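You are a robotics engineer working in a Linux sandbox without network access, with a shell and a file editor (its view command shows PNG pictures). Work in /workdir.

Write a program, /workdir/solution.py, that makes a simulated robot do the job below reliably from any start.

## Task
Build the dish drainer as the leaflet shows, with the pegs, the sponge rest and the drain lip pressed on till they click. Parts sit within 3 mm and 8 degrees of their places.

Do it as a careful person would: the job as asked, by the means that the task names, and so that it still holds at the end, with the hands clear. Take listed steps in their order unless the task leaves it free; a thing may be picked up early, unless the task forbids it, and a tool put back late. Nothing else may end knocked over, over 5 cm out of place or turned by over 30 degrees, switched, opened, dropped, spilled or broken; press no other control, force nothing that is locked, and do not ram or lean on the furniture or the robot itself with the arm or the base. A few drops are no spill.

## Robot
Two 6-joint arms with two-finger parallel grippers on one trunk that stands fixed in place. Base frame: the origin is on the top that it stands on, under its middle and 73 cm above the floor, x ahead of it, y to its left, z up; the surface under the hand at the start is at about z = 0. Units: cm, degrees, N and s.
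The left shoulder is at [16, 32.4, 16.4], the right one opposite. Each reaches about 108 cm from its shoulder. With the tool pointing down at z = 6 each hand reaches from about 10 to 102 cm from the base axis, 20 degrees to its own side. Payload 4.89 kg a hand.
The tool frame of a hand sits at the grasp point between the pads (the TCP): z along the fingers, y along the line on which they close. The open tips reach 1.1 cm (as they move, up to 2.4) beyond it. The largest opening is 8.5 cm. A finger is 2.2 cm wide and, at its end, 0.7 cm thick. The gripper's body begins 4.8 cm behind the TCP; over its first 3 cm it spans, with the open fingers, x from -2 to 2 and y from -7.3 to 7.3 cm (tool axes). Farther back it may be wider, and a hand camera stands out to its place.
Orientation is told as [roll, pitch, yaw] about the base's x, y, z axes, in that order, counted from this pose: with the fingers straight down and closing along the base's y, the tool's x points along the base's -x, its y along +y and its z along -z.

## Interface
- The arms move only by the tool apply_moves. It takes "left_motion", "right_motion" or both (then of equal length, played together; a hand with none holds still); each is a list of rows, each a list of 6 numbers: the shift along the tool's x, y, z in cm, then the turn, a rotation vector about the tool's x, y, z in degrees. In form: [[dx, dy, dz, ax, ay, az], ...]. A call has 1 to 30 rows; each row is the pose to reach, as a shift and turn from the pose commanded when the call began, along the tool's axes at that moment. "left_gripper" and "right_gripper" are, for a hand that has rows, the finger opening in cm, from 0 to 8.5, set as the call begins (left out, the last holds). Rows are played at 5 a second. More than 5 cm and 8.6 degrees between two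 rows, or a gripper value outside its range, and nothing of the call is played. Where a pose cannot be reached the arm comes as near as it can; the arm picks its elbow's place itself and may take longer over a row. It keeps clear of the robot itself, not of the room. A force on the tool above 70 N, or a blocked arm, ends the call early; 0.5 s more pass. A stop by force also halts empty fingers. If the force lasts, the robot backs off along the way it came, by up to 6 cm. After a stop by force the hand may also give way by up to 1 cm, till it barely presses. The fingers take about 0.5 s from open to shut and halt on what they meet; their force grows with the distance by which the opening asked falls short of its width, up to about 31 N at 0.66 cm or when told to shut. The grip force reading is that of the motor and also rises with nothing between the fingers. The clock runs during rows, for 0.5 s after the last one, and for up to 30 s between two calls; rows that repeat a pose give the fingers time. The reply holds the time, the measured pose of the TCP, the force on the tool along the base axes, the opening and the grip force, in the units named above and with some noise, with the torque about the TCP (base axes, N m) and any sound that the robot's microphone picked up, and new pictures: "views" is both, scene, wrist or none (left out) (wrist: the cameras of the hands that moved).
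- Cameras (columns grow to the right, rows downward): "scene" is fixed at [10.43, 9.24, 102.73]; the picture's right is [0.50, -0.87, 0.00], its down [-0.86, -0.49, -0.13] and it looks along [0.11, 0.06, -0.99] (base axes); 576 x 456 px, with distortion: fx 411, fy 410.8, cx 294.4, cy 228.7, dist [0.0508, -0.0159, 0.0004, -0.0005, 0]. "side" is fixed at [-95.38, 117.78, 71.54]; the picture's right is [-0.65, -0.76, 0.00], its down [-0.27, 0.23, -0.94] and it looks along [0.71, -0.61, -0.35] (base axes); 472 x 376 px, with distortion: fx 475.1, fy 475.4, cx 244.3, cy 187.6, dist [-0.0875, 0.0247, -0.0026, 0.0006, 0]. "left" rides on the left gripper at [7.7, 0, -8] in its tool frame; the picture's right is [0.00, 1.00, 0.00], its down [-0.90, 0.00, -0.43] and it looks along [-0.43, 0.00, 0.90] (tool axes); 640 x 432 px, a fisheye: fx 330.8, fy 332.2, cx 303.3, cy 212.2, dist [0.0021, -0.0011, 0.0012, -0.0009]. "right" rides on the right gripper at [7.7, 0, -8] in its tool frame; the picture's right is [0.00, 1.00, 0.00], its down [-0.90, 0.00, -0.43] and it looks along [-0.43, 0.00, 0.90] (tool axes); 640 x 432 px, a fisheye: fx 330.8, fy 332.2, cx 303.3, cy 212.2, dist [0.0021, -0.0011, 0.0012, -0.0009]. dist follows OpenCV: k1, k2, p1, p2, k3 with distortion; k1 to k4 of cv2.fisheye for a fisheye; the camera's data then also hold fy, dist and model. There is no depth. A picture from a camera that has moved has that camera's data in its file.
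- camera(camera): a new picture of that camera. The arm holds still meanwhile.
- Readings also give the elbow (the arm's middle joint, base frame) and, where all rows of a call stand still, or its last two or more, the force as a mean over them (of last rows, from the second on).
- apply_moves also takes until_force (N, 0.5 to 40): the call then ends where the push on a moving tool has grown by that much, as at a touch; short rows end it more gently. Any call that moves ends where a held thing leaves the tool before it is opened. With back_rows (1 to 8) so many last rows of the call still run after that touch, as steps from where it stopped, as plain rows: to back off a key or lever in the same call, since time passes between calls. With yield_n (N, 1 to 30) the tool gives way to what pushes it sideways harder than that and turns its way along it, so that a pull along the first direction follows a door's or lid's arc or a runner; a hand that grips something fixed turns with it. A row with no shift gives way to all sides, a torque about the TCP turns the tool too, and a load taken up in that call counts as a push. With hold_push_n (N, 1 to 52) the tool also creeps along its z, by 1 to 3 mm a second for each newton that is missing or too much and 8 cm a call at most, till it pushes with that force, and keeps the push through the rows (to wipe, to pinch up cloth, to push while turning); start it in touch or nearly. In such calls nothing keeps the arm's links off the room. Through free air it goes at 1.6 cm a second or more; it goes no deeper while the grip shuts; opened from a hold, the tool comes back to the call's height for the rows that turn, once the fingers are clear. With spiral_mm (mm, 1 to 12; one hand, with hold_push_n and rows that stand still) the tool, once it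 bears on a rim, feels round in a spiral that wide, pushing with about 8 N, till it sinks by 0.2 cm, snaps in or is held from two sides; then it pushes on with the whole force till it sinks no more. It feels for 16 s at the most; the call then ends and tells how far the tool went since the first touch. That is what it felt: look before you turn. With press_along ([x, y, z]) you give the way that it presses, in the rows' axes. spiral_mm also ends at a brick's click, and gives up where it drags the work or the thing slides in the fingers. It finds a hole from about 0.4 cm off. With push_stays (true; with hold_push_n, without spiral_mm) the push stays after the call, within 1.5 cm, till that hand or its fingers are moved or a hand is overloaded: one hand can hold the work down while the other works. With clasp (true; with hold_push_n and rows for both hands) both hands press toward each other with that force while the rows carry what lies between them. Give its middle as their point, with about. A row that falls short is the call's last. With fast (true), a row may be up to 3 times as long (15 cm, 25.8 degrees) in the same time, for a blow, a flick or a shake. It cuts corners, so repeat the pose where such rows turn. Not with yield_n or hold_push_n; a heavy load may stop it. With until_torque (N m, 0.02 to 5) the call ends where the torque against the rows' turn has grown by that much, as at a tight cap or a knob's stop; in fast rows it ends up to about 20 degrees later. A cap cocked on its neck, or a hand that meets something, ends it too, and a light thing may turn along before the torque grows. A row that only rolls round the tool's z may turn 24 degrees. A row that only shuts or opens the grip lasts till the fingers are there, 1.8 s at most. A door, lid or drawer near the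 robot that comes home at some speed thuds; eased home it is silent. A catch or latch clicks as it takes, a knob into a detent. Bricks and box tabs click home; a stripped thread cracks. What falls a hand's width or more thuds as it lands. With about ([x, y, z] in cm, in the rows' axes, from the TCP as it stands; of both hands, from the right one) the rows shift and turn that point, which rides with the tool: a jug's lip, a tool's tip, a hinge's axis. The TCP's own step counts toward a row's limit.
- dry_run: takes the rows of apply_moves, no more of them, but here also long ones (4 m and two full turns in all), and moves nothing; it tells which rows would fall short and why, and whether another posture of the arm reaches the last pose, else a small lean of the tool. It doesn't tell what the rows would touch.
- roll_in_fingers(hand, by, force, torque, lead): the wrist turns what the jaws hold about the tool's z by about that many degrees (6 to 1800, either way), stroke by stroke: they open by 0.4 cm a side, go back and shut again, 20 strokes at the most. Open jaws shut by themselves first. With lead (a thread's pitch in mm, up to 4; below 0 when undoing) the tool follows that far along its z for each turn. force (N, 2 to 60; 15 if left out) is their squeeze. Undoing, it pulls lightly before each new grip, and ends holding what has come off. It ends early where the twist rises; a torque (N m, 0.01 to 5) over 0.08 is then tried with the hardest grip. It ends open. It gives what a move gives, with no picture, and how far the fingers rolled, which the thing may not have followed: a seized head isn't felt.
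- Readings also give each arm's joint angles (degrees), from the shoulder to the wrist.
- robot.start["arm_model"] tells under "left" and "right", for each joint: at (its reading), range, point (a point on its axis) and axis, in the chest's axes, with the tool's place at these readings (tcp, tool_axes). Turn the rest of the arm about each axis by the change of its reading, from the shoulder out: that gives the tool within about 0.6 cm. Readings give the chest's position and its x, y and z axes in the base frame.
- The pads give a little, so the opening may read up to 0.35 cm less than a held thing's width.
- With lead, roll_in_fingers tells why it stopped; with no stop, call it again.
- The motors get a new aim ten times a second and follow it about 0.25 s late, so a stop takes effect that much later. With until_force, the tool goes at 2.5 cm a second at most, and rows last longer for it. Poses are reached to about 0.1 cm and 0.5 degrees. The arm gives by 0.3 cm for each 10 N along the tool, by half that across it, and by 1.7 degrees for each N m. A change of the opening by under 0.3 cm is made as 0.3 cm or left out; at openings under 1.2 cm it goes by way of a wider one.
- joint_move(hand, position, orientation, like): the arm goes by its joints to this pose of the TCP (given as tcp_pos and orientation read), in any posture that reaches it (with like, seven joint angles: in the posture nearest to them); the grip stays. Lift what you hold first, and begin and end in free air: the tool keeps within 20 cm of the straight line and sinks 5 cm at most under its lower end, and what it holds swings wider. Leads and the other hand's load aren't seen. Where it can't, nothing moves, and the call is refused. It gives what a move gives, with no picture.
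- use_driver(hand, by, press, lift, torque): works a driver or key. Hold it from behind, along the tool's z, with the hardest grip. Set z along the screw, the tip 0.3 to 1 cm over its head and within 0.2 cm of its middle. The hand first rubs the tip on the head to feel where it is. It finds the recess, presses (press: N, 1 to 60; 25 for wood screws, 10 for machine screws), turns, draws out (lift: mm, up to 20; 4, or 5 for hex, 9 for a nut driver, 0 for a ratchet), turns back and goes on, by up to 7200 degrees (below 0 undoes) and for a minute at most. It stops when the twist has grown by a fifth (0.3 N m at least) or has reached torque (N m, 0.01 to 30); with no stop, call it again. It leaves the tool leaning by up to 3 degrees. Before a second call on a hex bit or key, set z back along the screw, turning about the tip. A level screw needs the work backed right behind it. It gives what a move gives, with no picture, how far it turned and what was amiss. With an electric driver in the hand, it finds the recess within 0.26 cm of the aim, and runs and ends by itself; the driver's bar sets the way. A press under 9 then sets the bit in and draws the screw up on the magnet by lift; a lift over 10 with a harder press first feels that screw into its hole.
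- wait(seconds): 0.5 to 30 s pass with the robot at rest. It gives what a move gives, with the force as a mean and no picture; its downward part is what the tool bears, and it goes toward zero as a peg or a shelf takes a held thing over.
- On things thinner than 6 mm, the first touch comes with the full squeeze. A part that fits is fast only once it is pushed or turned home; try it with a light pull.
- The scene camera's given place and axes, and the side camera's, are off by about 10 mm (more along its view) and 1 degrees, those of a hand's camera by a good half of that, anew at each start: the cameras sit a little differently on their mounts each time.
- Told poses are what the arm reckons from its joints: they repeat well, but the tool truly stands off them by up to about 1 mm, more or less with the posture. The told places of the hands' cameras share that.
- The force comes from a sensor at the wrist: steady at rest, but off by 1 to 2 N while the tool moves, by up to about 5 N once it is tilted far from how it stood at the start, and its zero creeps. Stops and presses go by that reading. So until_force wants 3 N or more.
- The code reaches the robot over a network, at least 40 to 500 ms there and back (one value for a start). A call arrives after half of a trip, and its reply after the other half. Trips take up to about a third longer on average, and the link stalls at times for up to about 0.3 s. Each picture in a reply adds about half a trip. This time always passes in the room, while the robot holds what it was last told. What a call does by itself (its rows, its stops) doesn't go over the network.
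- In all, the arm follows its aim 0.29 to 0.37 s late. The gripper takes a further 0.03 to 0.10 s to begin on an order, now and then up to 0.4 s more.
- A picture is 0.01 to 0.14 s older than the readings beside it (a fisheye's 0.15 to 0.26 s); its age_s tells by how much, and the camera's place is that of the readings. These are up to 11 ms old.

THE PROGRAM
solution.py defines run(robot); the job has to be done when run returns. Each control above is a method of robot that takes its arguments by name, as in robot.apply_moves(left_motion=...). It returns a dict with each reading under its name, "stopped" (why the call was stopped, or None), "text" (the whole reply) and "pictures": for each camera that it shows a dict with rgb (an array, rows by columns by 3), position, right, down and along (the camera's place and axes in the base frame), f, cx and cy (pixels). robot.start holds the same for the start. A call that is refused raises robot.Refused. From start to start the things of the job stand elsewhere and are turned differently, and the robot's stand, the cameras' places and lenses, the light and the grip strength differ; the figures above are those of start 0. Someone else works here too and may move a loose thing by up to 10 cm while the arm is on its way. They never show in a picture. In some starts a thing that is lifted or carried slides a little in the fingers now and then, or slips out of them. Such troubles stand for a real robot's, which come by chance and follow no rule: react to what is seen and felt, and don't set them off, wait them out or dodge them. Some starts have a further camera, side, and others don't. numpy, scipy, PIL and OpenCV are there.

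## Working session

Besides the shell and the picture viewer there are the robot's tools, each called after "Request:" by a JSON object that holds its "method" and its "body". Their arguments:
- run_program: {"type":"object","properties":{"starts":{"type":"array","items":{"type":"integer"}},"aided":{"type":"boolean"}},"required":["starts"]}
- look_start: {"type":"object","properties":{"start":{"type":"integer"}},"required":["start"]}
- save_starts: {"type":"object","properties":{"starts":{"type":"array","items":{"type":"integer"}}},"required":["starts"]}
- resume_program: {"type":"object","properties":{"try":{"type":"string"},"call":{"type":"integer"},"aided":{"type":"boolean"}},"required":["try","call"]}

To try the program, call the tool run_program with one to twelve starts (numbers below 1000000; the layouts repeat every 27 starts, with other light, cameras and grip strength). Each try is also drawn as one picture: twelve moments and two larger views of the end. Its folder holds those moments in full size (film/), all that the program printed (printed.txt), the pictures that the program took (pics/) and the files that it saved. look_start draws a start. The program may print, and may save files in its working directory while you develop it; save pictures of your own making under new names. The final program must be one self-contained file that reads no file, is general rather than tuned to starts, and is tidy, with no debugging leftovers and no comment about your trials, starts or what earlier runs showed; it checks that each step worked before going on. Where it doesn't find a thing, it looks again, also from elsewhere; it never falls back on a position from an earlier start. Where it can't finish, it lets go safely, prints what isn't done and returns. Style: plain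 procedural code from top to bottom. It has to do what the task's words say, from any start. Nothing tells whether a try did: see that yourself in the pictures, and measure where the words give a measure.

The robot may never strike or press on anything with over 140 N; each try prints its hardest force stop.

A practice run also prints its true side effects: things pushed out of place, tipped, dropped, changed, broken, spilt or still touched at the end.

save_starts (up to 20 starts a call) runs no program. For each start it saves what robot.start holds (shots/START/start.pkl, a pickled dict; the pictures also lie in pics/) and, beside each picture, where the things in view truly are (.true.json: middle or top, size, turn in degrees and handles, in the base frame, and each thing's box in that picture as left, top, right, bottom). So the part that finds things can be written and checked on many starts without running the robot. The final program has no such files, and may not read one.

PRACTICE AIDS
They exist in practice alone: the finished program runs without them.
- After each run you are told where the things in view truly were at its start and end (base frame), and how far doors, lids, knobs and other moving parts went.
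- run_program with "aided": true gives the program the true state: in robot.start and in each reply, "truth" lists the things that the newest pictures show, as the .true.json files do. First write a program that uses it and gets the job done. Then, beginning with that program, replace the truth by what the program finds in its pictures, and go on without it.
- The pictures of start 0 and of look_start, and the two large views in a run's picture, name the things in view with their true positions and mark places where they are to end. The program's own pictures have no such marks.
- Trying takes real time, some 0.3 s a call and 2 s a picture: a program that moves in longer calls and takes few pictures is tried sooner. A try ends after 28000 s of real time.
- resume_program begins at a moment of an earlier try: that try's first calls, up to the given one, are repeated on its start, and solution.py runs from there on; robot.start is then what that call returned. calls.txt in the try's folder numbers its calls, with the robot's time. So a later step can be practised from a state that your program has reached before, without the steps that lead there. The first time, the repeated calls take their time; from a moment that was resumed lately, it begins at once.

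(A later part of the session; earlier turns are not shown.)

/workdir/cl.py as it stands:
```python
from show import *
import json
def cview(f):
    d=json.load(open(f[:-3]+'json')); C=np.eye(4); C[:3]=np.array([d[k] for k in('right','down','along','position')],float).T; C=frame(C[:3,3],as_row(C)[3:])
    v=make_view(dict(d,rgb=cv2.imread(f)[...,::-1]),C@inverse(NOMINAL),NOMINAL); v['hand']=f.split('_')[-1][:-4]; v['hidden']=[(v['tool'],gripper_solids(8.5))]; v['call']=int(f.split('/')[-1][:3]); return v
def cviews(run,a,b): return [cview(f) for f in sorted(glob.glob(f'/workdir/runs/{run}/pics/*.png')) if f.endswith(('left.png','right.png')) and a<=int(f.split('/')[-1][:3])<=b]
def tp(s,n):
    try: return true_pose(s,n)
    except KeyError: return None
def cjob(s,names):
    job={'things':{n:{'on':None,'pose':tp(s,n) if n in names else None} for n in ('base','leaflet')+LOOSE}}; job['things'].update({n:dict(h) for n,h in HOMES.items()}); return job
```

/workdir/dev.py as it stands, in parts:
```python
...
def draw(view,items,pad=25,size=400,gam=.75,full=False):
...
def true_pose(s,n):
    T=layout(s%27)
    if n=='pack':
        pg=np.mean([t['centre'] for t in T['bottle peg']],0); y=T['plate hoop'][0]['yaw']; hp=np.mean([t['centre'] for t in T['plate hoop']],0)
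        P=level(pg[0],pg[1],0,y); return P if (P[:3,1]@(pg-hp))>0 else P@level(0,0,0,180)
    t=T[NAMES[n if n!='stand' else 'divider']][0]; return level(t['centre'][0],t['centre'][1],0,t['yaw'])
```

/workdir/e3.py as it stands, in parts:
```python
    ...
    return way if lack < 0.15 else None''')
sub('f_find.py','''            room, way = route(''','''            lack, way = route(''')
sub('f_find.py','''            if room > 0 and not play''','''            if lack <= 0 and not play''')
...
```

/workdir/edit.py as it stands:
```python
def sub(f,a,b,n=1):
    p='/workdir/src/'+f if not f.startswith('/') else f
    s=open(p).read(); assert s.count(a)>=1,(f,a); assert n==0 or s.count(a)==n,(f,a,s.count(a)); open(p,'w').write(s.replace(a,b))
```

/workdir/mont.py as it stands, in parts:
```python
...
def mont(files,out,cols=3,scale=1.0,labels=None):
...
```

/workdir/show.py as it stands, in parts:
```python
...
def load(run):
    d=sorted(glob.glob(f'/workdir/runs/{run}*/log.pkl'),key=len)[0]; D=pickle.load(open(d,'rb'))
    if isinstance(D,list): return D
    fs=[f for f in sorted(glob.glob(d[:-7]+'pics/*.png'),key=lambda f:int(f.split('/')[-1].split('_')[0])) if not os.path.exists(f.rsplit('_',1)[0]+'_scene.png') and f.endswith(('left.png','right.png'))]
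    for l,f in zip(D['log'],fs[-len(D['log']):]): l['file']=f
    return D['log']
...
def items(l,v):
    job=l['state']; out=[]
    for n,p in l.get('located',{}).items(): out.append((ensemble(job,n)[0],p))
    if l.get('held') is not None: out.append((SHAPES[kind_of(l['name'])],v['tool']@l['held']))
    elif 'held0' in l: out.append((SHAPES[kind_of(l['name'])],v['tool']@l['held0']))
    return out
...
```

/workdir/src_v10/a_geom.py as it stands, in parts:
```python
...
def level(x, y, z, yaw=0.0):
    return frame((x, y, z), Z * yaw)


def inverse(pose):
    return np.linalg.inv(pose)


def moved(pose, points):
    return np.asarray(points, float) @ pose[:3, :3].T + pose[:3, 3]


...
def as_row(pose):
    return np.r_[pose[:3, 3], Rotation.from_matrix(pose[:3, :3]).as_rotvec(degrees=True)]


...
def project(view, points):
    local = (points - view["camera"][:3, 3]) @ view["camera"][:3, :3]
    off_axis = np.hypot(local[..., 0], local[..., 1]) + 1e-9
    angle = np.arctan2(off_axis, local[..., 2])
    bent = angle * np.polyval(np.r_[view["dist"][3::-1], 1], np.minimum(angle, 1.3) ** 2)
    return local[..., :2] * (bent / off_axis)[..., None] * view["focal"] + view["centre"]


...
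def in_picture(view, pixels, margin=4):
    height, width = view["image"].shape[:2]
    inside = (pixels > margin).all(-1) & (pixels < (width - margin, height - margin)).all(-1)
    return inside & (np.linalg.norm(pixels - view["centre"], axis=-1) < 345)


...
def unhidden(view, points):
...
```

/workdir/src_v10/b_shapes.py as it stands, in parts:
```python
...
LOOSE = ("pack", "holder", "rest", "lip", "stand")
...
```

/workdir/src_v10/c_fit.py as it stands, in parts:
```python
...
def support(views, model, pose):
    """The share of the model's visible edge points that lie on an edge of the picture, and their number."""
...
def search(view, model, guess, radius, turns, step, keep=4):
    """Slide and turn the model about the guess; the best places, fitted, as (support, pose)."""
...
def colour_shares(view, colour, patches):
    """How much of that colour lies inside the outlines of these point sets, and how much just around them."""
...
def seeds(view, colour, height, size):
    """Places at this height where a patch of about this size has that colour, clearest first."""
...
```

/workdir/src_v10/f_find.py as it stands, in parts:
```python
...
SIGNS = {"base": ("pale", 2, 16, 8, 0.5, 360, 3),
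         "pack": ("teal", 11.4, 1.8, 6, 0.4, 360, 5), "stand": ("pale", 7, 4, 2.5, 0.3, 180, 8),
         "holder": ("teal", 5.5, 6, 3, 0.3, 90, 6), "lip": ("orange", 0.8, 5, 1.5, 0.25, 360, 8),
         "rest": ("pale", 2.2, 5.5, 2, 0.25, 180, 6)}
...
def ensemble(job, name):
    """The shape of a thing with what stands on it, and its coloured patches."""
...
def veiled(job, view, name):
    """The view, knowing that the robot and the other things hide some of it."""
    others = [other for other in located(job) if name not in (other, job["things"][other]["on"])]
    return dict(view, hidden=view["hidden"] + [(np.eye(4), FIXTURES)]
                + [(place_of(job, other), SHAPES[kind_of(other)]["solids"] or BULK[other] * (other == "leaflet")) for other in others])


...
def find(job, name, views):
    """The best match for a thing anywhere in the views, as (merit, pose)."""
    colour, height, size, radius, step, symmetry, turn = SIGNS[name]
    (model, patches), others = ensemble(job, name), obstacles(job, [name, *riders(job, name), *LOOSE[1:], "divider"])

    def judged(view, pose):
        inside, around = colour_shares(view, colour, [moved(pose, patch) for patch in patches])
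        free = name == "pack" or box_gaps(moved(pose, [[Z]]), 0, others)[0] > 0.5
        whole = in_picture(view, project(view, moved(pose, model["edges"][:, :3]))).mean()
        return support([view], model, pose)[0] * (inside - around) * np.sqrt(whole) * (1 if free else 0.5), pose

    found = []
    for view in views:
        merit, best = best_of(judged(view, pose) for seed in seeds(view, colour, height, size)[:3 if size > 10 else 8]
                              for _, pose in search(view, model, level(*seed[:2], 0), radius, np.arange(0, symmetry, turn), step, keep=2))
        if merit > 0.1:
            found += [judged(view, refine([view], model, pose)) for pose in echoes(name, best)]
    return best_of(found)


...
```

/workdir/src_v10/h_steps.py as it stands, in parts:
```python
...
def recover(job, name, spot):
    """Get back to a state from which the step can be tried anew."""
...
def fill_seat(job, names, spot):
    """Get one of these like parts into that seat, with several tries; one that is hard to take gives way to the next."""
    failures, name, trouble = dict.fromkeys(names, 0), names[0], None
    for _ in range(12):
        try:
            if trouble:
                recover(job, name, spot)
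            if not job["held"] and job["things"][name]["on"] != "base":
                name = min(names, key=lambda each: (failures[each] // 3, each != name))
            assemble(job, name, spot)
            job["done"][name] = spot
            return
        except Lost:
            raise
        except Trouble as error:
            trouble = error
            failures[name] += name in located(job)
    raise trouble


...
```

View /workdir/v/a.png

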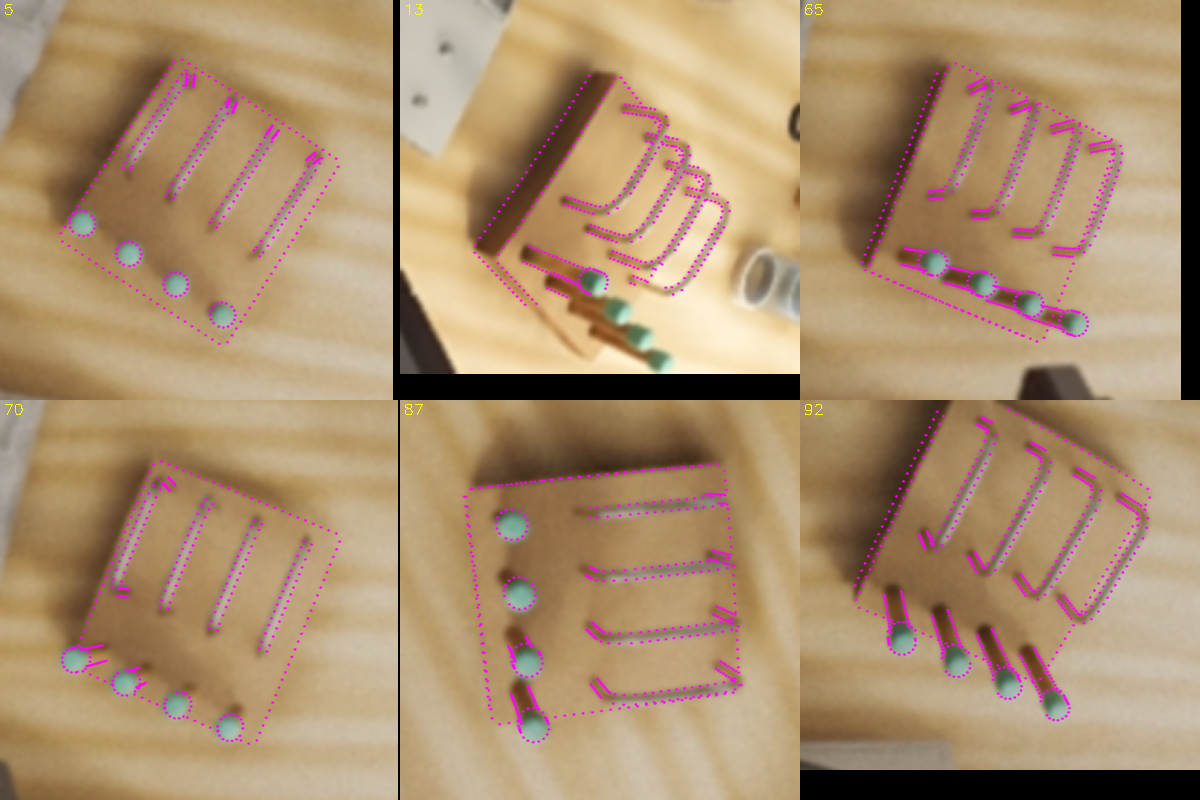

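```bash
cd /workdir && cat > t54.py <<'E'
import sys,re
from cl import *
runs={}
for d in sorted(glob.glob('runs/0*_start*')):
    r=d.split('/')[1]; s=int(r.split('start')[1])
    if int(r[:3])>=22 and os.path.exists(d+'/pics/000_left.png') and os.path.exists(d+'/pics/002_left.png'): runs[s]=r
part=int(sys.argv[1]); R={}
for s,run in sorted(runs.items())[part::2]:
    V=cviews(run,1,18)[:6]
    if len(V)<5: continue
    job=cjob(s,['base','leaflet']+list(LOOSE)); name='pack'
    colour, height, size, radius, step, symmetry, turn = SIGNS[name]; model,patches=ensemble(job,name); rows=[]
    for v in V:
        view=veiled(job,v,name)
        for seed in seeds(view,colour,height,size)[:8]:
            for _,pose in search(view, model, level(*seed[:2], 0), radius, np.arange(0, symmetry, turn), step, keep=2):
                i,a=colour_shares(view, colour, [moved(pose, patch) for patch in patches]); w=in_picture(view, project(view, moved(pose, model["edges"][:, :3]))).mean()
                d=as_row(inverse(true_pose(s,name))@pose)
                rows.append((v['call'],support([view],model,pose)[0],i,a,w,d[0],d[1],d[5]))
    R[s]=np.array(rows); pickle.dump(R,open(f'pk{part}.pkl','wb'))
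E
(python t54.py 0 > o1.txt 2>&1 & python t54.py 1 > o2.txt 2>&1; wait); cat o1.txt o2.txt; python - <<'E'
import pickle,numpy as np
R={**pickle.load(open('/workdir/pk0.pkl','rb')),**pickle.load(open('/workdir/pk1.pkl','rb'))}
for s,r in sorted(R.items()):
    c,sup,i,a,w,x,y,t=r.T; true=(np.hypot(x,y)<2.2)&(abs(t)<8); echo=~true&(abs(t)<8)&(abs(y)<2.2)&(abs(x)<9); false=~true&~echo
    o=[]
    for f in (lambda z:z,lambda z:np.sqrt(np.maximum(z,0))):
        m=sup*f(i-a)*np.sqrt(w); o.append(' '.join('%.2f'%m[k].max(initial=0) for k in(true,echo,false)))
    print(s,' | '.join(o))
E
```

```text
0 0.43 0.16 0.09 | 0.50 0.28 0.14
1 0.50 0.00 0.08 | 0.61 0.00 0.17
2 0.55 0.21 0.10 | 0.63 0.27 0.16
3 0.37 0.00 0.05 | 0.47 0.00 0.13
4 0.46 0.24 0.19 | 0.54 0.34 0.23
5 0.52 0.00 0.05 | 0.61 0.00 0.12
6 0.46 0.00 0.08 | 0.53 0.00 0.18
7 0.42 0.00 0.03 | 0.51 0.00 0.07
8 0.46 0.25 0.32 | 0.63 0.31 0.43
9 0.46 0.00 0.04 | 0.57 0.00 0.12
10 0.50 0.22 0.13 | 0.58 0.25 0.20
11 0.44 0.00 0.07 | 0.52 0.00 0.16
12 0.58 0.26 0.11 | 0.66 0.30 0.16
13 0.42 0.00 0.07 | 0.52 0.00 0.13
14 0.48 0.07 0.19 | 0.60 0.13 0.22
15 0.45 0.21 0.06 | 0.55 0.29 0.11
16 0.54 0.00 0.06 | 0.62 0.00 0.15
17 0.47 0.08 0.08 | 0.54 0.19 0.18
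18 0.63 0.26 0.06 | 0.71 0.33 0.15
19 0.54 0.00 0.05 | 0.62 0.00 0.14
20 0.49 0.00 0.04 | 0.58 0.00 0.12
21 0.56 0.20 0.10 | 0.65 0.26 0.17
23 0.53 0.10 0.07 | 0.62 0.18 0.14
24 0.57 0.11 0.32 | 0.65 0.16 0.46
25 0.54 0.22 0.10 | 0.61 0.37 0.16
26 0.44 0.17 0.10 | 0.59 0.24 0.20
100 0.25 0.00 0.06 | 0.44 0.00 0.14
101 0.46 0.00 0.28 | 0.59 0.00 0.36
102 0.48 0.00 0.04 | 0.62 0.00 0.12
103 0.48 0.12 0.07 | 0.56 0.17 0.13
104 0.50 0.00 0.07 | 0.57 0.00 0.13
105 0.47 0.00 0.27 | 0.61 0.00 0.36
106 0.44 0.00 0.05 | 0.56 0.00 0.13
107 0.42 0.15 0.04 | 0.56 0.20 0.11
108 0.45 0.00 0.05 | 0.57 0.00 0.12
109 0.53 0.00 0.04 | 0.64 0.00 0.12
110 0.59 0.00 0.11 | 0.67 0.00 0.20
111 0.51 0.00 0.07 | 0.60 0.00 0.12
```

```bash
cd /workdir && python - <<'E'
import pickle,numpy as np
R={**pickle.load(open('/workdir/pk0.pkl','rb')),**pickle.load(open('/workdir/pk1.pkl','rb'))}
np.set_printoptions(precision=2,suppress=True)
for s in (8,24,101,105):
    r=R[s]; c,sup,i,a,w,x,y,t=r.T; m=sup*np.sqrt(np.maximum(i-a,0)*w); f=~((np.hypot(x,y)<2.2)&(abs(t)<8))&(m>.3); print(s,np.unique(np.c_[r[f],m[f]].round(1),axis=0))
from edit import sub
sub('f_find.py','''    """The best match for a thing anywhere in the views, as (merit, pose)."""''','''    """The best match for a thing anywhere in the views, as (merit, pose). The pack's small caps need show less of their colour."""''')
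sub('f_find.py','''        free = name == "pack" or box_gaps''','''        tinted = max(inside - around, 0) ** (0.5 if name == "pack" else 1)
        free = name == "pack" or box_gaps''')
sub('f_find.py','''[0] * (inside - around) * np.sqrt(whole)''','''[0] * tinted * np.sqrt(whole)''')
sub('h_steps.py','''            if trouble:
                recover(job, name, spot)''','''            if trouble:
                print(f"Trying again, as {trouble}.")
                recover(job, name, spot)''')
E
python t52.py 034_start100 70 | grep pack; python mk.py final; diff final_v10.py solution.py
```

```text
8 [[  7.    0.7   0.7   0.    0.3   4.3  -0.1  -1.3   0.3]
 [ 13.    0.6   0.5   0.    1.    0.3   0.1 179.7   0.4]]
24 [[  13.     0.7    0.5    0.     1.    -0.5   -0.2 -179.8    0.5]]
101 [[ 13.    0.5   0.6   0.    1.   -0.1  -0.5 179.5   0.4]]
105 [[  13.     0.5    0.5    0.     1.     0.     0.2 -179.4    0.4]]
pack 2:0.36 5:0.31 8:0.00x 11:0.46 13:0.53 16:0.39 56:0.49 58:0.32 61:0.44 65:0.45 67:0.34 70:0.34
940c940
<     """The best match for a thing anywhere in the views, as (merit, pose)."""
---
>     """The best match for a thing anywhere in the views, as (merit, pose). The pack's small caps need show less of their colour."""
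945a946
>         tinted = max(inside - around, 0) ** (0.5 if name == "pack" else 1)
948c949
<         return support([view], model, pose)[0] * (inside - around) * np.sqrt(whole) * (1 if free else 0.5), pose
---
>         return support([view], model, pose)[0] * tinted * np.sqrt(whole) * (1 if free else 0.5), pose
1951a1953
>                 print(f"Trying again, as {trouble}.")
```

```bash
cd /workdir && cat > t55.py <<'E'
from cl import *
runs={}
for d in sorted(glob.glob('runs/0*_start*')):
    r=d.split('/')[1]; s=int(r.split('start')[1])
    if int(r[:3])>=22 and os.path.exists(d+'/pics/000_left.png') and os.path.exists(d+'/pics/002_left.png'): runs[s]=r
ims=[];lab=[]
for s in (8,24,101,105):
    v=[v for v in cviews(runs[s],1,18) if v['call']==13][0]
    job=cjob(s,['base','leaflet']+list(LOOSE)); model,patches=ensemble(job,'pack'); v=veiled(job,v,'pack')
    for t in (0,180):
        sup,p=search(v,model,true_pose(s,'pack')@level(0,0,0,t),1.5,np.arange(-4,5,2),.3,keep=2)[0]
        pts=moved(p,model['edges'][:,:3]); print(s,t,'sup %.2f n %d'%support([v],model,p),'inpic %.2f unhidden %.2f'%(in_picture(v,project(v,pts)).mean(),unhidden(v,pts).mean()))
        ims.append(draw(v,[(model,p)],pad=50,size=300)); lab.append(f'{s} {t}')
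mont(ims,'v/a.png',4,1,lab)
E
python t55.py
```

```text
8 0 sup 0.85 n 594 inpic 1.00 unhidden 1.00
8 180 sup 0.58 n 392 inpic 1.00 unhidden 0.70
24 0 sup 0.84 n 378 inpic 1.00 unhidden 0.63
24 180 sup 0.68 n 86 inpic 1.00 unhidden 0.14
101 0 sup 0.76 n 589 inpic 1.00 unhidden 1.00
101 180 sup 0.46 n 416 inpic 1.00 unhidden 0.73
105 0 sup 0.83 n 604 inpic 1.00 unhidden 1.00
105 180 sup 0.48 n 486 inpic 1.00 unhidden 0.81
```

View /workdir/v/a.png

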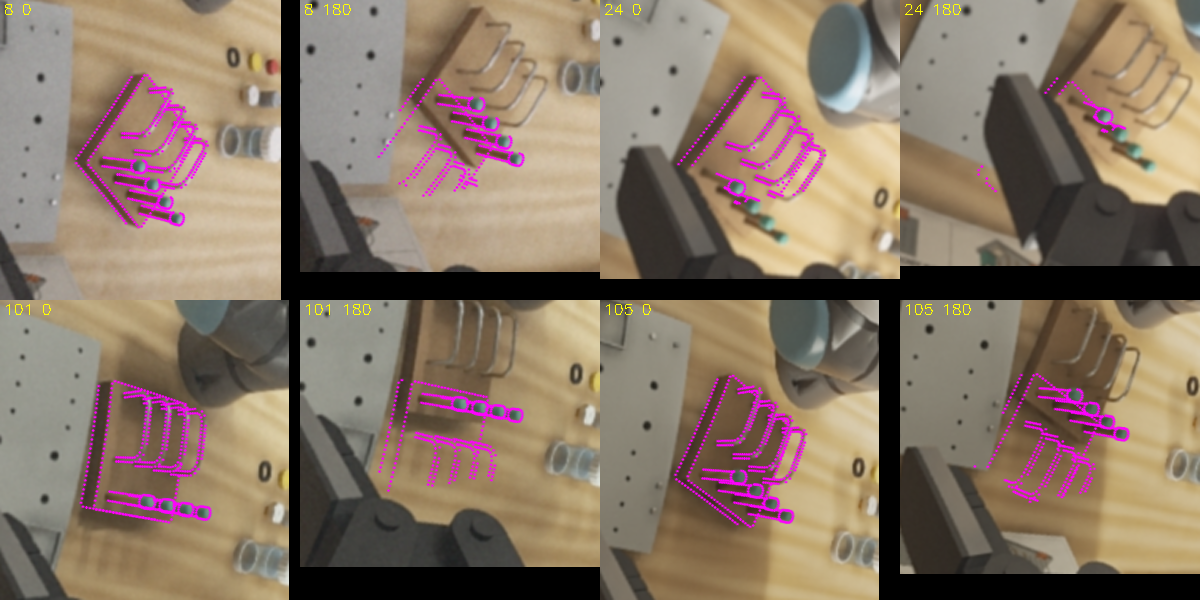

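```bash
cd /workdir && cp -r src src_v11 && cp solution.py final_v11.py
```

```text
(no output)
```

Request:
{"method": "run_program", "body": {"starts": [112,113,114,115,116,117,118,119,120,121,122,123], "aided": false}}

```text
start 112: the program ran to its end; ended at 802 s after 320 calls; force stops 0; side effects: none; picture: runs/035_start112/film.png
truly, at the start (base frame, cm): drainer base middle [22.5, -0.6, 1.5], turned -120.0 degrees; plate hoop middle [26.8, 35.6, 4.8], turned -97.0 degrees; plate hoop middle [26.4, 32.0, 4.8], turned -97.0 degrees; plate hoop middle [25.9, 28.4, 4.8], turned -97.0 degrees; plate hoop middle [25.5, 24.9, 4.8], turned -97.0 degrees; cutlery holder middle [34.4, -23.8, 4.3], turned -99.0 degrees; cutlery divider middle [31.8, -36.2, 5.4], turned -88.0 degrees; bottle peg middle [35.7, 34.4, 6.3], turned 83.0 degrees; bottle peg middle [35.3, 30.9, 6.3], turned 83.0 degrees; bottle peg middle [34.8, 27.3, 6.3], turned 83.0 degrees; bottle peg middle [34.4, 23.7, 6.3], turned 83.0 degrees; sponge rest middle [18.1, -24.2, 1.4], turned -97.0 degrees; drain lip middle [20.7, -39.1, 0.8], turned -80.0 degrees; drainer leaflet middle [53.9, 8.8, 13.3], turned -97.0 degrees; slotted block middle [31.8, -36.2, 1.2], turned -88.0 degrees
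truly, at the end (base frame, cm): drainer base middle [22.5, -0.6, 1.5], turned -120.0 degrees; plate hoop middle [25.6, 1.8, 5.0], turned 60.0 degrees; plate hoop middle [27.3, 4.7, 5.0], turned 60.0 degrees; plate hoop middle [29.1, 7.6, 5.0], turned -120.0 degrees; plate hoop middle [30.8, 10.5, 5.0], turned -120.0 degrees; cutlery holder middle [20.4, -13.5, 6.3], turned -121.0 degrees; cutlery divider middle [20.4, -13.6, 7.4], turned -121.0 degrees; bottle peg middle [26.2, -3.1, 6.5], turned 0.0 degrees; bottle peg middle [18.9, 1.2, 6.5], turned -1.0 degrees; bottle peg middle [16.1, -3.6, 6.5], turned -1.0 degrees; bottle peg middle [23.4, -7.9, 6.5], turned 32.0 degrees; sponge rest middle [12.4, -8.8, 3.4], turned -120.0 degrees; drain lip middle [18.9, 11.6, 2.8], turned -120.0 degrees
Trying again, as the hoop 1 slipped out of the fingers.
The dish drainer is built.

start 113: the program ran to its end; ended at 865 s after 321 calls; force stops 0; side effects: none; picture: runs/035_start113/film.png
truly, at the start (base frame, cm): drainer base middle [25.6, -2.7, 1.5], turned 162.0 degrees; plate hoop middle [28.8, 34.5, 4.8], turned -98.0 degrees; plate hoop middle [28.3, 31.0, 4.8], turned -98.0 degrees; plate hoop middle [27.8, 27.4, 4.8], turned -98.0 degrees; plate hoop middle [27.3, 23.8, 4.8], turned -98.0 degrees; cutlery holder middle [36.2, -22.8, 4.3], turned 128.0 degrees; cutlery divider middle [22.0, -30.1, 5.4], turned -75.0 degrees; bottle peg middle [37.7, 33.3, 6.3], turned 82.0 degrees; bottle peg middle [37.2, 29.7, 6.3], turned 82.0 degrees; bottle peg middle [36.7, 26.2, 6.3], turned 82.0 degrees; bottle peg middle [36.2, 22.6, 6.3], turned 82.0 degrees; sponge rest middle [10.1, -28.6, 1.4], turned 50.0 degrees; drain lip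 middle [41.2, -36.0, 0.8], turned -18.0 degrees; drainer leaflet middle [56.4, 2.2, 13.3], turned -89.0 degrees; packing block middle [30.6, 28.8, 1.6], turned -98.0 degrees
truly, at the end (base frame, cm): drainer base middle [25.4, -2.7, 1.5], turned 162.0 degrees; plate hoop middle [38.0, -8.4, 5.0], turned 162.0 degrees; plate hoop middle [34.8, -7.4, 5.0], turned 162.0 degrees; plate hoop middle [31.5, -6.3, 5.0], turned 162.0 degrees; plate hoop middle [28.3, -5.3, 5.0], turned 162.0 degrees; cutlery holder middle [12.4, -3.5, 6.3], turned 162.0 degrees; cutlery divider middle [12.4, -3.5, 7.4], turned -18.0 degrees; bottle peg middle [26.4, 1.1, 6.5], turned 12.0 degrees; bottle peg middle [21.2, 2.8, 6.5], turned -18.0 degrees; bottle peg middle [23.7, -6.9, 6.5], turned -17.0 degrees; bottle peg middle [18.5, -5.2, 6.5], turned 12.0 degrees; sponge rest middle [15.2, 5.4, 3.4], turned -18.0 degrees; drain lip middle [36.6, 3.4, 2.8], turned 162.0 degrees
Trying again, as the rest is not between the fingers.
The dish drainer is built.

start 114: the program ran to its end; ended at 719 s after 286 calls; force stops 0; side effects: none; picture: runs/035_start114/film.png
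truly, at the start (base frame, cm): drainer base middle [29.1, 2.7, 1.5], turned -13.0 degrees; plate hoop middle [24.3, 34.3, 4.8], turned -104.0 degrees; plate hoop middle [23.5, 30.8, 4.8], turned -104.0 degrees; plate hoop middle [22.6, 27.3, 4.8], turned -104.0 degrees; plate hoop middle [21.7, 23.8, 4.8], turned -104.0 degrees; cutlery holder middle [40.6, -19.9, 4.3], turned 128.0 degrees; cutlery divider middle [29.1, -20.0, 5.4], turned -112.0 degrees; bottle peg middle [33.1, 32.1, 6.3], turned 76.0 degrees; bottle peg middle [32.2, 28.6, 6.3], turned 76.0 degrees; bottle peg middle [31.3, 25.1, 6.3], turned 76.0 degrees; bottle peg middle [30.4, 21.6, 6.3], turned 76.0 degrees; sponge rest middle [33.7, -33.1, 1.4], turned 86.0 degrees; drain lip middle [24.7, -36.6, 0.8], turned 79.0 degrees; drainer leaflet middle [60.4, 5.9, 13.3], turned -88.0 degrees; slotted block middle [29.1, -20.0, 1.2], turned -112.0 degrees
truly, at the end (base frame, cm): drainer base middle [29.0, 2.7, 1.5], turned -13.0 degrees; plate hoop middle [25.8, 4.9, 5.0], turned 167.0 degrees; plate hoop middle [22.5, 5.7, 5.0], turned 167.0 degrees; plate hoop middle [19.1, 6.5, 5.0], turned 167.0 degrees; plate hoop middle [15.8, 7.2, 5.0], turned 168.0 degrees; cutlery holder middle [42.0, 4.7, 6.3], turned 167.0 degrees; cutlery divider middle [42.0, 4.8, 7.4], turned -13.0 degrees; bottle peg middle [33.7, -2.5, 6.5], turned -13.0 degrees; bottle peg middle [35.7, 5.8, 6.5], turned 17.0 degrees; bottle peg middle [28.4, -1.3, 6.5], turned -14.0 degrees; bottle peg middle [30.3, 7.0, 6.5], turned 16.0 degrees; sponge rest middle [39.9, -4.4, 3.4], turned 167.0 degrees; drain lip middle [18.4, -4.4, 2.8], turned -13.0 degrees
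The dish drainer is built.

start 115: the program ran to its end; ended at 842 s after 311 calls; force stops 0; side effects: none; picture: runs/035_start115/film.png
truly, at the start (base frame, cm): drainer base middle [19.5, 16.8, 1.5], turned 8.0 degrees; plate hoop middle [32.2, 48.8, 4.8], turned -117.0 degrees; plate hoop middle [30.5, 45.6, 4.8], turned -117.0 degrees; plate hoop middle [28.9, 42.3, 4.8], turned -117.0 degrees; plate hoop middle [27.3, 39.1, 4.8], turned -117.0 degrees; cutlery holder middle [38.8, -9.2, 4.3], turned -148.0 degrees; cutlery divider middle [35.1, -17.9, 5.4], turned -105.0 degrees; bottle peg middle [40.2, 44.7, 6.3], turned 63.0 degrees; bottle peg middle [38.6, 41.5, 6.3], turned 63.0 degrees; bottle peg middle [36.9, 38.3, 6.3], turned 63.0 degrees; bottle peg middle [35.3, 35.1, 6.3], turned 63.0 degrees; sponge rest middle [21.3, -11.0, 1.4], turned 141.0 degrees; drain lip middle [21.2, -26.4, 0.8], turned 90.0 degrees; drainer leaflet middle [56.2, 20.0, 13.3], turned -84.0 degrees; filter housing middle [34.0, 87.5, 6.2], turned 90.0 degrees; filter housing middle [34.0, 78.7, 6.2], turned 90.0 degrees
truly, at the end (base frame, cm): drainer base middle [19.2, 17.0, 1.5], turned 9.0 degrees; plate hoop middle [15.4, 17.9, 5.0], turned -171.0 degrees; plate hoop middle [5.3, 16.3, 5.0], turned -171.0 degrees; plate hoop middle [12.0, 17.4, 5.0], turned -171.0 degrees; plate hoop middle [8.7, 16.9, 5.0], turned -171.0 degrees; cutlery holder middle [30.6, 23.7, 6.3], turned -171.0 degrees; cutlery divider middle [30.6, 23.7, 7.4], turned 9.0 degrees; bottle peg middle [25.6, 13.9, 6.5], turned 9.0 degrees; bottle peg middle [20.2, 13.1, 6.5], turned -21.0 degrees; bottle peg middle [24.3, 22.4, 6.5], turned 9.0 degrees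; bottle peg middle [18.9, 21.5, 6.5], turned 8.0 degrees; sponge rest middle [32.0, 14.5, 3.4], turned -172.0 degrees; drain lip middle [12.0, 6.5, 2.8], turned 9.0 degrees
The dish drainer is built.

start 116: the program ran to its end; ended at 877 s after 363 calls; force stops 0; side effects: none; picture: runs/035_start116/film.png
truly, at the start (base frame, cm): drainer base middle [34.0, 3.9, 1.5], turned -180.0 degrees; plate hoop middle [37.9, 32.7, 4.8], turned -127.0 degrees; plate hoop middle [35.7, 29.8, 4.8], turned -127.0 degrees; plate hoop middle [33.5, 26.9, 4.8], turned -127.0 degrees; plate hoop middle [31.4, 24.1, 4.8], turned -127.0 degrees; cutlery holder middle [38.4, -12.2, 4.3], turned -165.0 degrees; cutlery divider middle [38.0, -27.4, 5.4], turned -89.0 degrees; bottle peg middle [45.1, 27.2, 6.3], turned 53.0 degrees; bottle peg middle [42.9, 24.3, 6.3], turned 53.0 degrees; bottle peg middle [40.7, 21.5, 6.3], turned 53.0 degrees; bottle peg middle [38.5, 18.6, 6.3], turned 53.0 degrees; sponge rest middle [25.7, -24.0, 1.4], turned 78.0 degrees; drain lip middle [21.8, -42.2, 0.8], turned 58.0 degrees; drainer leaflet middle [61.9, -5.0, 13.3], turned -90.0 degrees; slotted block middle [38.0, -27.4, 1.2], turned -89.0 degrees; packing block middle [36.7, 26.8, 1.6], turned -127.0 degrees
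truly, at the end (base frame, cm): drainer base middle [34.0, 3.9, 1.5], turned -180.0 degrees; plate hoop middle [47.7, 2.5, 5.0], turned -180.0 degrees; plate hoop middle [44.4, 2.5, 5.0], turned -180.0 degrees; plate hoop middle [41.0, 2.5, 5.0], turned -180.0 degrees; plate hoop middle [37.6, 2.5, 5.0], turned -180.0 degrees; cutlery holder middle [21.8, -1.0, 6.3], turned -179.0 degrees; cutlery divider middle [21.8, -0.9, 7.4], turned 1.0 degrees; bottle peg middle [33.7, -0.6, 6.5], turned 1.0 degrees; bottle peg middle [28.2, -0.7, 6.5], turned 0.0 degrees; bottle peg middle [33.6, 7.9, 6.5], turned 1.0 degrees; bottle peg middle [28.1, 7.8, 6.5], turned 30.0 degrees; sponge rest middle [21.7, 8.3, 3.4], turned -179.0 degrees; drain lip middle [42.6, 13.2, 2.8], turned -180.0 degrees
Trying again, as the lip is not between the fingers.
The dish drainer is built.

start 117: the program ran to its end; ended at 897 s after 314 calls; force stops 0; side effects: none; picture: runs/035_start117/film.png
truly, at the start (base frame, cm): drainer base middle [24.3, -10.7, 1.5], turned -97.0 degrees; plate hoop middle [21.9, 29.4, 4.8], turned -104.0 degrees; plate hoop middle [21.0, 25.9, 4.8], turned -104.0 degrees; plate hoop middle [20.1, 22.4, 4.8], turned -104.0 degrees; plate hoop middle [19.3, 19.0, 4.8], turned -104.0 degrees; cutlery holder middle [41.8, -12.0, 4.3], turned 144.0 degrees; cutlery divider middle [31.3, -40.1, 5.4], turned -89.0 degrees; bottle peg middle [30.6, 27.3, 6.3], turned 76.0 degrees; bottle peg middle [29.7, 23.8, 6.3], turned 76.0 degrees; bottle peg middle [28.9, 20.3, 6.3], turned 76.0 degrees; bottle peg middle [28.0, 16.8, 6.3], turned 76.0 degrees; sponge rest middle [19.3, -34.2, 1.4], turned 93.0 degrees; drain lip middle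 [44.0, -39.7, 0.8], turned 62.0 degrees; drainer leaflet middle [60.1, -6.6, 13.3], turned -90.0 degrees; slotted block middle [31.3, -40.1, 1.2], turned -89.0 degrees; packing block middle [23.1, 23.6, 1.6], turned -104.0 degrees
truly, at the end (base frame, cm): drainer base middle [24.3, -10.7, 1.5], turned -97.0 degrees; plate hoop middle [27.0, -0.6, 5.0], turned 83.0 degrees; plate hoop middle [27.4, 2.8, 5.0], turned -97.0 degrees; plate hoop middle [26.7, -4.0, 5.0], turned -96.0 degrees; plate hoop middle [26.3, -7.3, 5.0], turned -97.0 degrees; cutlery holder middle [27.6, -23.4, 6.3], turned 84.0 degrees; cutlery divider middle [27.6, -23.3, 7.4], turned -97.0 degrees; bottle peg middle [28.8, -11.6, 6.5], turned 21.0 degrees; bottle peg middle [20.4, -10.6, 6.5], turned 23.0 degrees; bottle peg middle [28.2, -17.0, 6.5], turned 53.0 degrees; bottle peg middle [19.7, -16.1, 6.5], turned 54.0 degrees; sponge rest middle [18.4, -22.3, 3.4], turned 83.0 degrees; drain lip middle [16.2, -1.0, 2.8], turned -97.0 degrees
Trying again, as the lip is not where it was.
Trying again, as the lip is not between the fingers.
Trying again, as the lip is not between the fingers.
The dish drainer is built.

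start 118: the program ran to its end; ended at 726 s after 279 calls; force stops 0; side effects: none; picture: runs/035_start118/film.png
truly, at the start (base frame, cm): drainer base middle [25.5, -9.3, 1.5], turned -91.0 degrees; plate hoop middle [29.6, 23.9, 4.8], turned -70.0 degrees; plate hoop middle [30.8, 20.5, 4.8], turned -70.0 degrees; plate hoop middle [32.1, 17.2, 4.8], turned -70.0 degrees; plate hoop middle [33.3, 13.8, 4.8], turned -70.0 degrees; cutlery holder middle [43.2, -3.0, 4.3], turned 135.0 degrees; cutlery divider middle [36.3, -31.9, 5.4], turned -87.0 degrees; bottle peg middle [38.0, 27.1, 6.3], turned 110.0 degrees; bottle peg middle [39.3, 23.7, 6.3], turned 110.0 degrees; bottle peg middle [40.5, 20.3, 6.3], turned 110.0 degrees; bottle peg middle [41.8, 16.9, 6.3], turned 110.0 degrees; sponge rest middle [35.2, -44.7, 1.4], turned 49.0 degrees; drain lip middle [50.9, -44.1, 0.8], turned 149.0 degrees; drainer leaflet middle [60.7, -8.4, 13.3], turned -89.0 degrees; slotted block middle [36.3, -31.9, 1.2], turned -87.0 degrees; packing block middle [33.8, 19.8, 1.6], turned -70.0 degrees
truly, at the end (base frame, cm): drainer base middle [25.5, -9.4, 1.5], turned -91.0 degrees; plate hoop middle [27.2, 0.9, 5.0], turned -91.0 degrees; plate hoop middle [27.1, -2.4, 5.0], turned -91.0 degrees; plate hoop middle [27.3, 4.4, 5.0], turned -91.0 degrees; plate hoop middle [27.1, -5.8, 5.0], turned -91.0 degrees; cutlery holder middle [30.1, -21.7, 6.3], turned 89.0 degrees; cutlery divider middle [30.1, -21.7, 7.4], turned -91.0 degrees; bottle peg middle [30.0, -9.8, 6.5], turned 89.0 degrees; bottle peg middle [21.5, -9.7, 6.5], turned 90.0 degrees; bottle peg middle [29.9, -15.3, 6.5], turned 89.0 degrees; bottle peg middle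 [21.4, -15.2, 6.5], turned 89.0 degrees; sponge rest middle [20.7, -21.5, 3.4], turned 89.0 degrees; drain lip middle [16.4, -0.5, 2.8], turned -91.0 degrees
The dish drainer is built.

start 119: the program ran to its end; ended at 762 s after 278 calls; force stops 0; side effects: none; picture: runs/035_start119/film.png
truly, at the start (base frame, cm): drainer base middle [25.5, -10.6, 1.5], turned -176.0 degrees; plate hoop middle [23.2, 32.2, 4.8], turned -107.0 degrees; plate hoop middle [22.1, 28.7, 4.8], turned -107.0 degrees; plate hoop middle [21.1, 25.3, 4.8], turned -107.0 degrees; plate hoop middle [20.1, 21.8, 4.8], turned -107.0 degrees; cutlery holder middle [38.0, -27.4, 4.3], turned 35.0 degrees; cutlery divider middle [43.3, -37.2, 5.4], turned -84.0 degrees; bottle peg middle [31.8, 29.6, 6.3], turned 73.0 degrees; bottle peg middle [30.8, 26.2, 6.3], turned 73.0 degrees; bottle peg middle [29.7, 22.7, 6.3], turned 73.0 degrees; bottle peg middle [28.7, 19.3, 6.3], turned 73.0 degrees; sponge rest middle [26.8, -28.4, 1.4], turned -93.0 degrees; drain lip middle [33.6, -37.1, 0.8], turned 57.0 degrees; drainer leaflet middle [58.7, -4.2, 13.3], turned -93.0 degrees; slotted block middle [43.3, -37.2, 1.2], turned -84.0 degrees
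truly, at the end (base frame, cm): drainer base middle [25.6, -10.6, 1.5], turned -177.0 degrees; plate hoop middle [39.4, -11.3, 5.0], turned -177.0 degrees; plate hoop middle [36.0, -11.5, 5.0], turned -177.0 degrees; plate hoop middle [32.7, -11.7, 5.0], turned -177.0 degrees; plate hoop middle [29.2, -11.9, 5.0], turned -177.0 degrees; cutlery holder middle [13.6, -16.2, 6.3], turned 3.0 degrees; cutlery divider middle [13.6, -16.2, 7.4], turned 3.0 degrees; bottle peg middle [25.0, -6.6, 6.5], turned 1.0 degrees; bottle peg middle [19.5, -7.0, 6.5], turned 3.0 degrees; bottle peg middle [25.6, -15.1, 6.5], turned 3.0 degrees; bottle peg middle [20.1, -15.4, 6.5], turned 67.0 degrees; sponge rest middle [13.1, -6.8, 3.4], turned 4.0 degrees; drain lip middle [33.7, -0.8, 2.8], turned -177.0 degrees
The dish drainer is built.

start 120: the program ran to its end; ended at 745 s after 293 calls; force stops 0; side effects: none; picture: runs/035_start120/film.png
truly, at the start (base frame, cm): drainer base middle [26.7, -5.8, 1.5], turned -50.0 degrees; plate hoop middle [30.8, 29.8, 4.8], turned -77.0 degrees; plate hoop middle [31.6, 26.3, 4.8], turned -77.0 degrees; plate hoop middle [32.4, 22.8, 4.8], turned -77.0 degrees; plate hoop middle [33.2, 19.3, 4.8], turned -77.0 degrees; cutlery holder middle [21.9, -42.3, 4.3], turned 44.0 degrees; cutlery divider middle [33.8, -31.8, 5.4], turned -70.0 degrees; bottle peg middle [39.5, 31.9, 6.3], turned 103.0 degrees; bottle peg middle [40.3, 28.3, 6.3], turned 103.0 degrees; bottle peg middle [41.2, 24.8, 6.3], turned 103.0 degrees; bottle peg middle [42.0, 21.3, 6.3], turned 103.0 degrees; sponge rest middle [46.9, -31.2, 1.4], turned 113.0 degrees; drain lip middle [23.4, -31.7, 0.8], turned 23.0 degrees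; drainer leaflet middle [59.6, 0.0, 13.3], turned -96.0 degrees; packing block middle [34.5, 25.1, 1.6], turned -77.0 degrees; filter housing middle [34.0, 49.9, 6.2], turned 90.0 degrees
truly, at the end (base frame, cm): drainer base middle [26.7, -5.8, 1.5], turned -50.0 degrees; plate hoop middle [23.4, 0.6, 5.0], turned -50.0 degrees; plate hoop middle [25.6, -2.1, 5.0], turned -50.0 degrees; plate hoop middle [21.2, 3.2, 5.0], turned -50.0 degrees; plate hoop middle [19.0, 5.8, 5.0], turned -50.0 degrees; cutlery holder middle [38.2, -12.2, 6.3], turned 130.0 degrees; cutlery divider middle [38.2, -12.1, 7.4], turned -50.0 degrees; bottle peg middle [30.4, -3.2, 6.5], turned 100.0 degrees; bottle peg middle [33.9, -7.4, 6.5], turned 70.0 degrees; bottle peg middle [23.9, -8.6, 6.5], turned 72.0 degrees; bottle peg middle [27.4, -12.9, 6.5], turned 99.0 degrees; sponge rest middle [31.1, -18.0, 3.4], turned 130.0 degrees; drain lip middle [14.0, -5.0, 2.8], turned -50.0 degrees
The dish drainer is built.

start 121: the program ran to its end; ended at 855 s after 288 calls; force stops 0; side effects: none; picture: runs/035_start121/film.png
truly, at the start (base frame, cm): drainer base middle [22.5, 18.4, 1.5], turned -172.0 degrees; plate hoop middle [23.1, 50.5, 4.8], turned -77.0 degrees; plate hoop middle [23.9, 47.0, 4.8], turned -77.0 degrees; plate hoop middle [24.7, 43.5, 4.8], turned -77.0 degrees; plate hoop middle [25.5, 40.0, 4.8], turned -77.0 degrees; cutlery holder middle [44.2, -12.5, 4.3], turned -16.0 degrees; cutlery divider middle [34.9, -19.6, 5.4], turned -95.0 degrees; bottle peg middle [31.8, 52.6, 6.3], turned 103.0 degrees; bottle peg middle [32.6, 49.0, 6.3], turned 103.0 degrees; bottle peg middle [33.5, 45.5, 6.3], turned 103.0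 degrees; bottle peg middle [34.3, 42.0, 6.3], turned 103.0 degrees; sponge rest middle [18.2, -3.6, 1.4], turned -21.0 degrees; drain lip middle [30.2, -6.1, 0.8], turned -89.0 degrees; drainer leaflet middle [52.7, 18.0, 13.3], turned -92.0 degrees; filter housing middle [34.0, 69.9, 6.2], turned 90.0 degrees; filter housing middle [34.0, 78.7, 6.2], turned 90.0 degrees
truly, at the end (base frame, cm): drainer base middle [22.5, 18.4, 1.5], turned -171.0 degrees; plate hoop middle [36.4, 19.0, 5.0], turned -172.0 degrees; plate hoop middle [33.0, 18.4, 5.0], turned -172.0 degrees; plate hoop middle [29.6, 17.9, 5.0], turned -171.0 degrees; plate hoop middle [26.3, 17.5, 5.0], turned -172.0 degrees; cutlery holder middle [11.2, 11.9, 6.3], turned 9.0 degrees; cutlery divider middle [11.2, 11.9, 7.4], turned 8.0 degrees; bottle peg middle [22.9, 13.9, 6.5], turned 9.0 degrees; bottle peg middle [17.4, 13.1, 6.5], turned 8.0 degrees; bottle peg middle [21.6, 22.3, 6.5], turned 37.0 degrees; bottle peg middle [16.2, 21.5, 6.5], turned 38.0 degrees; sponge rest middle [9.7, 21.1, 3.4], turned 8.0 degrees; drain lip middle [29.7, 28.9, 2.8], turned -172.0 degrees
The dish drainer is built.

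start 122: the program ran to its end; ended at 733 s after 292 calls; force stops 0; side effects: none; picture: runs/035_start122/film.png
truly, at the start (base frame, cm): drainer base middle [18.3, -3.7, 1.5], turned 82.0 degrees; plate hoop middle [15.2, 30.5, 4.8], turned -73.0 degrees; plate hoop middle [16.3, 27.0, 4.8], turned -73.0 degrees; plate hoop middle [17.4, 23.6, 4.8], turned -73.0 degrees; plate hoop middle [18.5, 20.2, 4.8], turned -73.0 degrees; cutlery holder middle [28.9, -26.5, 4.3], turned 141.0 degrees; cutlery divider middle [42.2, -37.6, 5.4], turned -125.0 degrees; bottle peg middle [23.8, 33.2, 6.3], turned 107.0 degrees; bottle peg middle [24.9, 29.7, 6.3], turned 107.0 degrees; bottle peg middle [26.0, 26.3, 6.3], turned 107.0 degrees; bottle peg middle [27.0, 22.9, 6.3], turned 107.0 degrees; sponge rest middle [36.7, -6.5, 1.4], turned 86.0 degrees; drain lip middle [24.4, -38.2, 0.8], turned 179.0 degrees; drainer leaflet middle [56.9, -5.0, 13.3], turned -90.0 degrees; slotted block middle [42.2, -37.6, 1.2], turned -125.0 degrees
truly, at the end (base frame, cm): drainer base middle [18.3, -3.7, 1.5], turned 82.0 degrees; plate hoop middle [16.4, -7.1, 5.0], turned -98.0 degrees; plate hoop middle [15.9, -10.5, 5.0], turned -98.0 degrees; plate hoop middle [15.4, -13.8, 5.0], turned -98.0 degrees; plate hoop middle [15.0, -17.2, 5.0], turned -98.0 degrees; cutlery holder middle [15.2, 9.0, 6.3], turned -97.0 degrees; cutlery divider middle [15.1, 9.0, 7.4], turned -97.0 degrees; bottle peg middle [23.1, 1.4, 6.5], turned 83.0 degrees; bottle peg middle [22.3, -4.0, 6.5], turned 82.0 degrees; bottle peg middle [14.6, 2.6, 6.5], turned 85.0 degrees; bottle peg middle [13.9, -2.9, 6.5], turned 82.0 degrees; sponge rest middle [24.4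, 7.8, 3.4], turned 82.0 degrees; drain lip middle [26.3, -13.6, 2.8], turned 82.0 degrees
The dish drainer is built.

start 123: the program ran to its end; ended at 848 s after 340 calls; force stops 0; side effects: none; picture: runs/035_start123/film.png
truly, at the start (base frame, cm): drainer base middle [19.6, -0.4, 1.5], turned -98.0 degrees; plate hoop middle [36.0, 36.9, 4.8], turned -91.0 degrees; plate hoop middle [35.9, 33.3, 4.8], turned -91.0 degrees; plate hoop middle [35.9, 29.7, 4.8], turned -91.0 degrees; plate hoop middle [35.9, 26.1, 4.8], turned -91.0 degrees; cutlery holder middle [23.2, -25.6, 4.3], turned 24.0 degrees; cutlery divider middle [39.9, -28.9, 5.4], turned -76.0 degrees; bottle peg middle [45.0, 36.8, 6.3], turned 89.0 degrees; bottle peg middle [44.9, 33.2, 6.3], turned 89.0 degrees; bottle peg middle [44.9, 29.6, 6.3], turned 89.0 degrees; bottle peg middle [44.9, 26.0, 6.3], turned 89.0 degrees; sponge rest middle [37.0, -18.7, 1.4], turned 140.0 degrees; drain lip middle [26.1, -35.2, 0.8], turned 35.0 degrees; drainer leaflet middle [54.1, -2.1, 13.3], turned -94.0 degrees; packing block middle [38.5, 31.5, 1.6], turned -91.0 degrees; slotted block middle [39.9, -28.9, 1.2], turned -76.0 degrees
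truly, at the end (base frame, cm): drainer base middle [19.7, -0.4, 1.5], turned -98.0 degrees; plate hoop middle [21.7, 2.9, 5.0], turned -98.0 degrees; plate hoop middle [22.1, 6.3, 5.0], turned -98.0 degrees; plate hoop middle [22.6, 9.7, 5.0], turned -98.0 degrees; plate hoop middle [23.1, 13.0, 5.0], turned -98.0 degrees; cutlery holder middle [22.7, -13.2, 6.3], turned 83.0 degrees; cutlery divider middle [22.7, -13.2, 7.4], turned -98.0 degrees; bottle peg middle [24.1, -1.3, 6.5], turned 22.0 degrees; bottle peg middle [15.7, -0.2, 6.5], turned 22.0 degrees; bottle peg middle [23.4, -6.8, 6.5], turned 22.0 degrees; bottle peg middle [14.9, -5.6, 6.5], turned 51.0 degrees; sponge rest middle [13.5, -11.9, 3.4], turned 82.0 degrees; drain lip middle [11.7, 9.5, 2.8], turned -98.0 degrees
Trying again, as the lip slipped out of the fingers.
Trying again, as the divider slipped out of the fingers.
The dish drainer is built.
```

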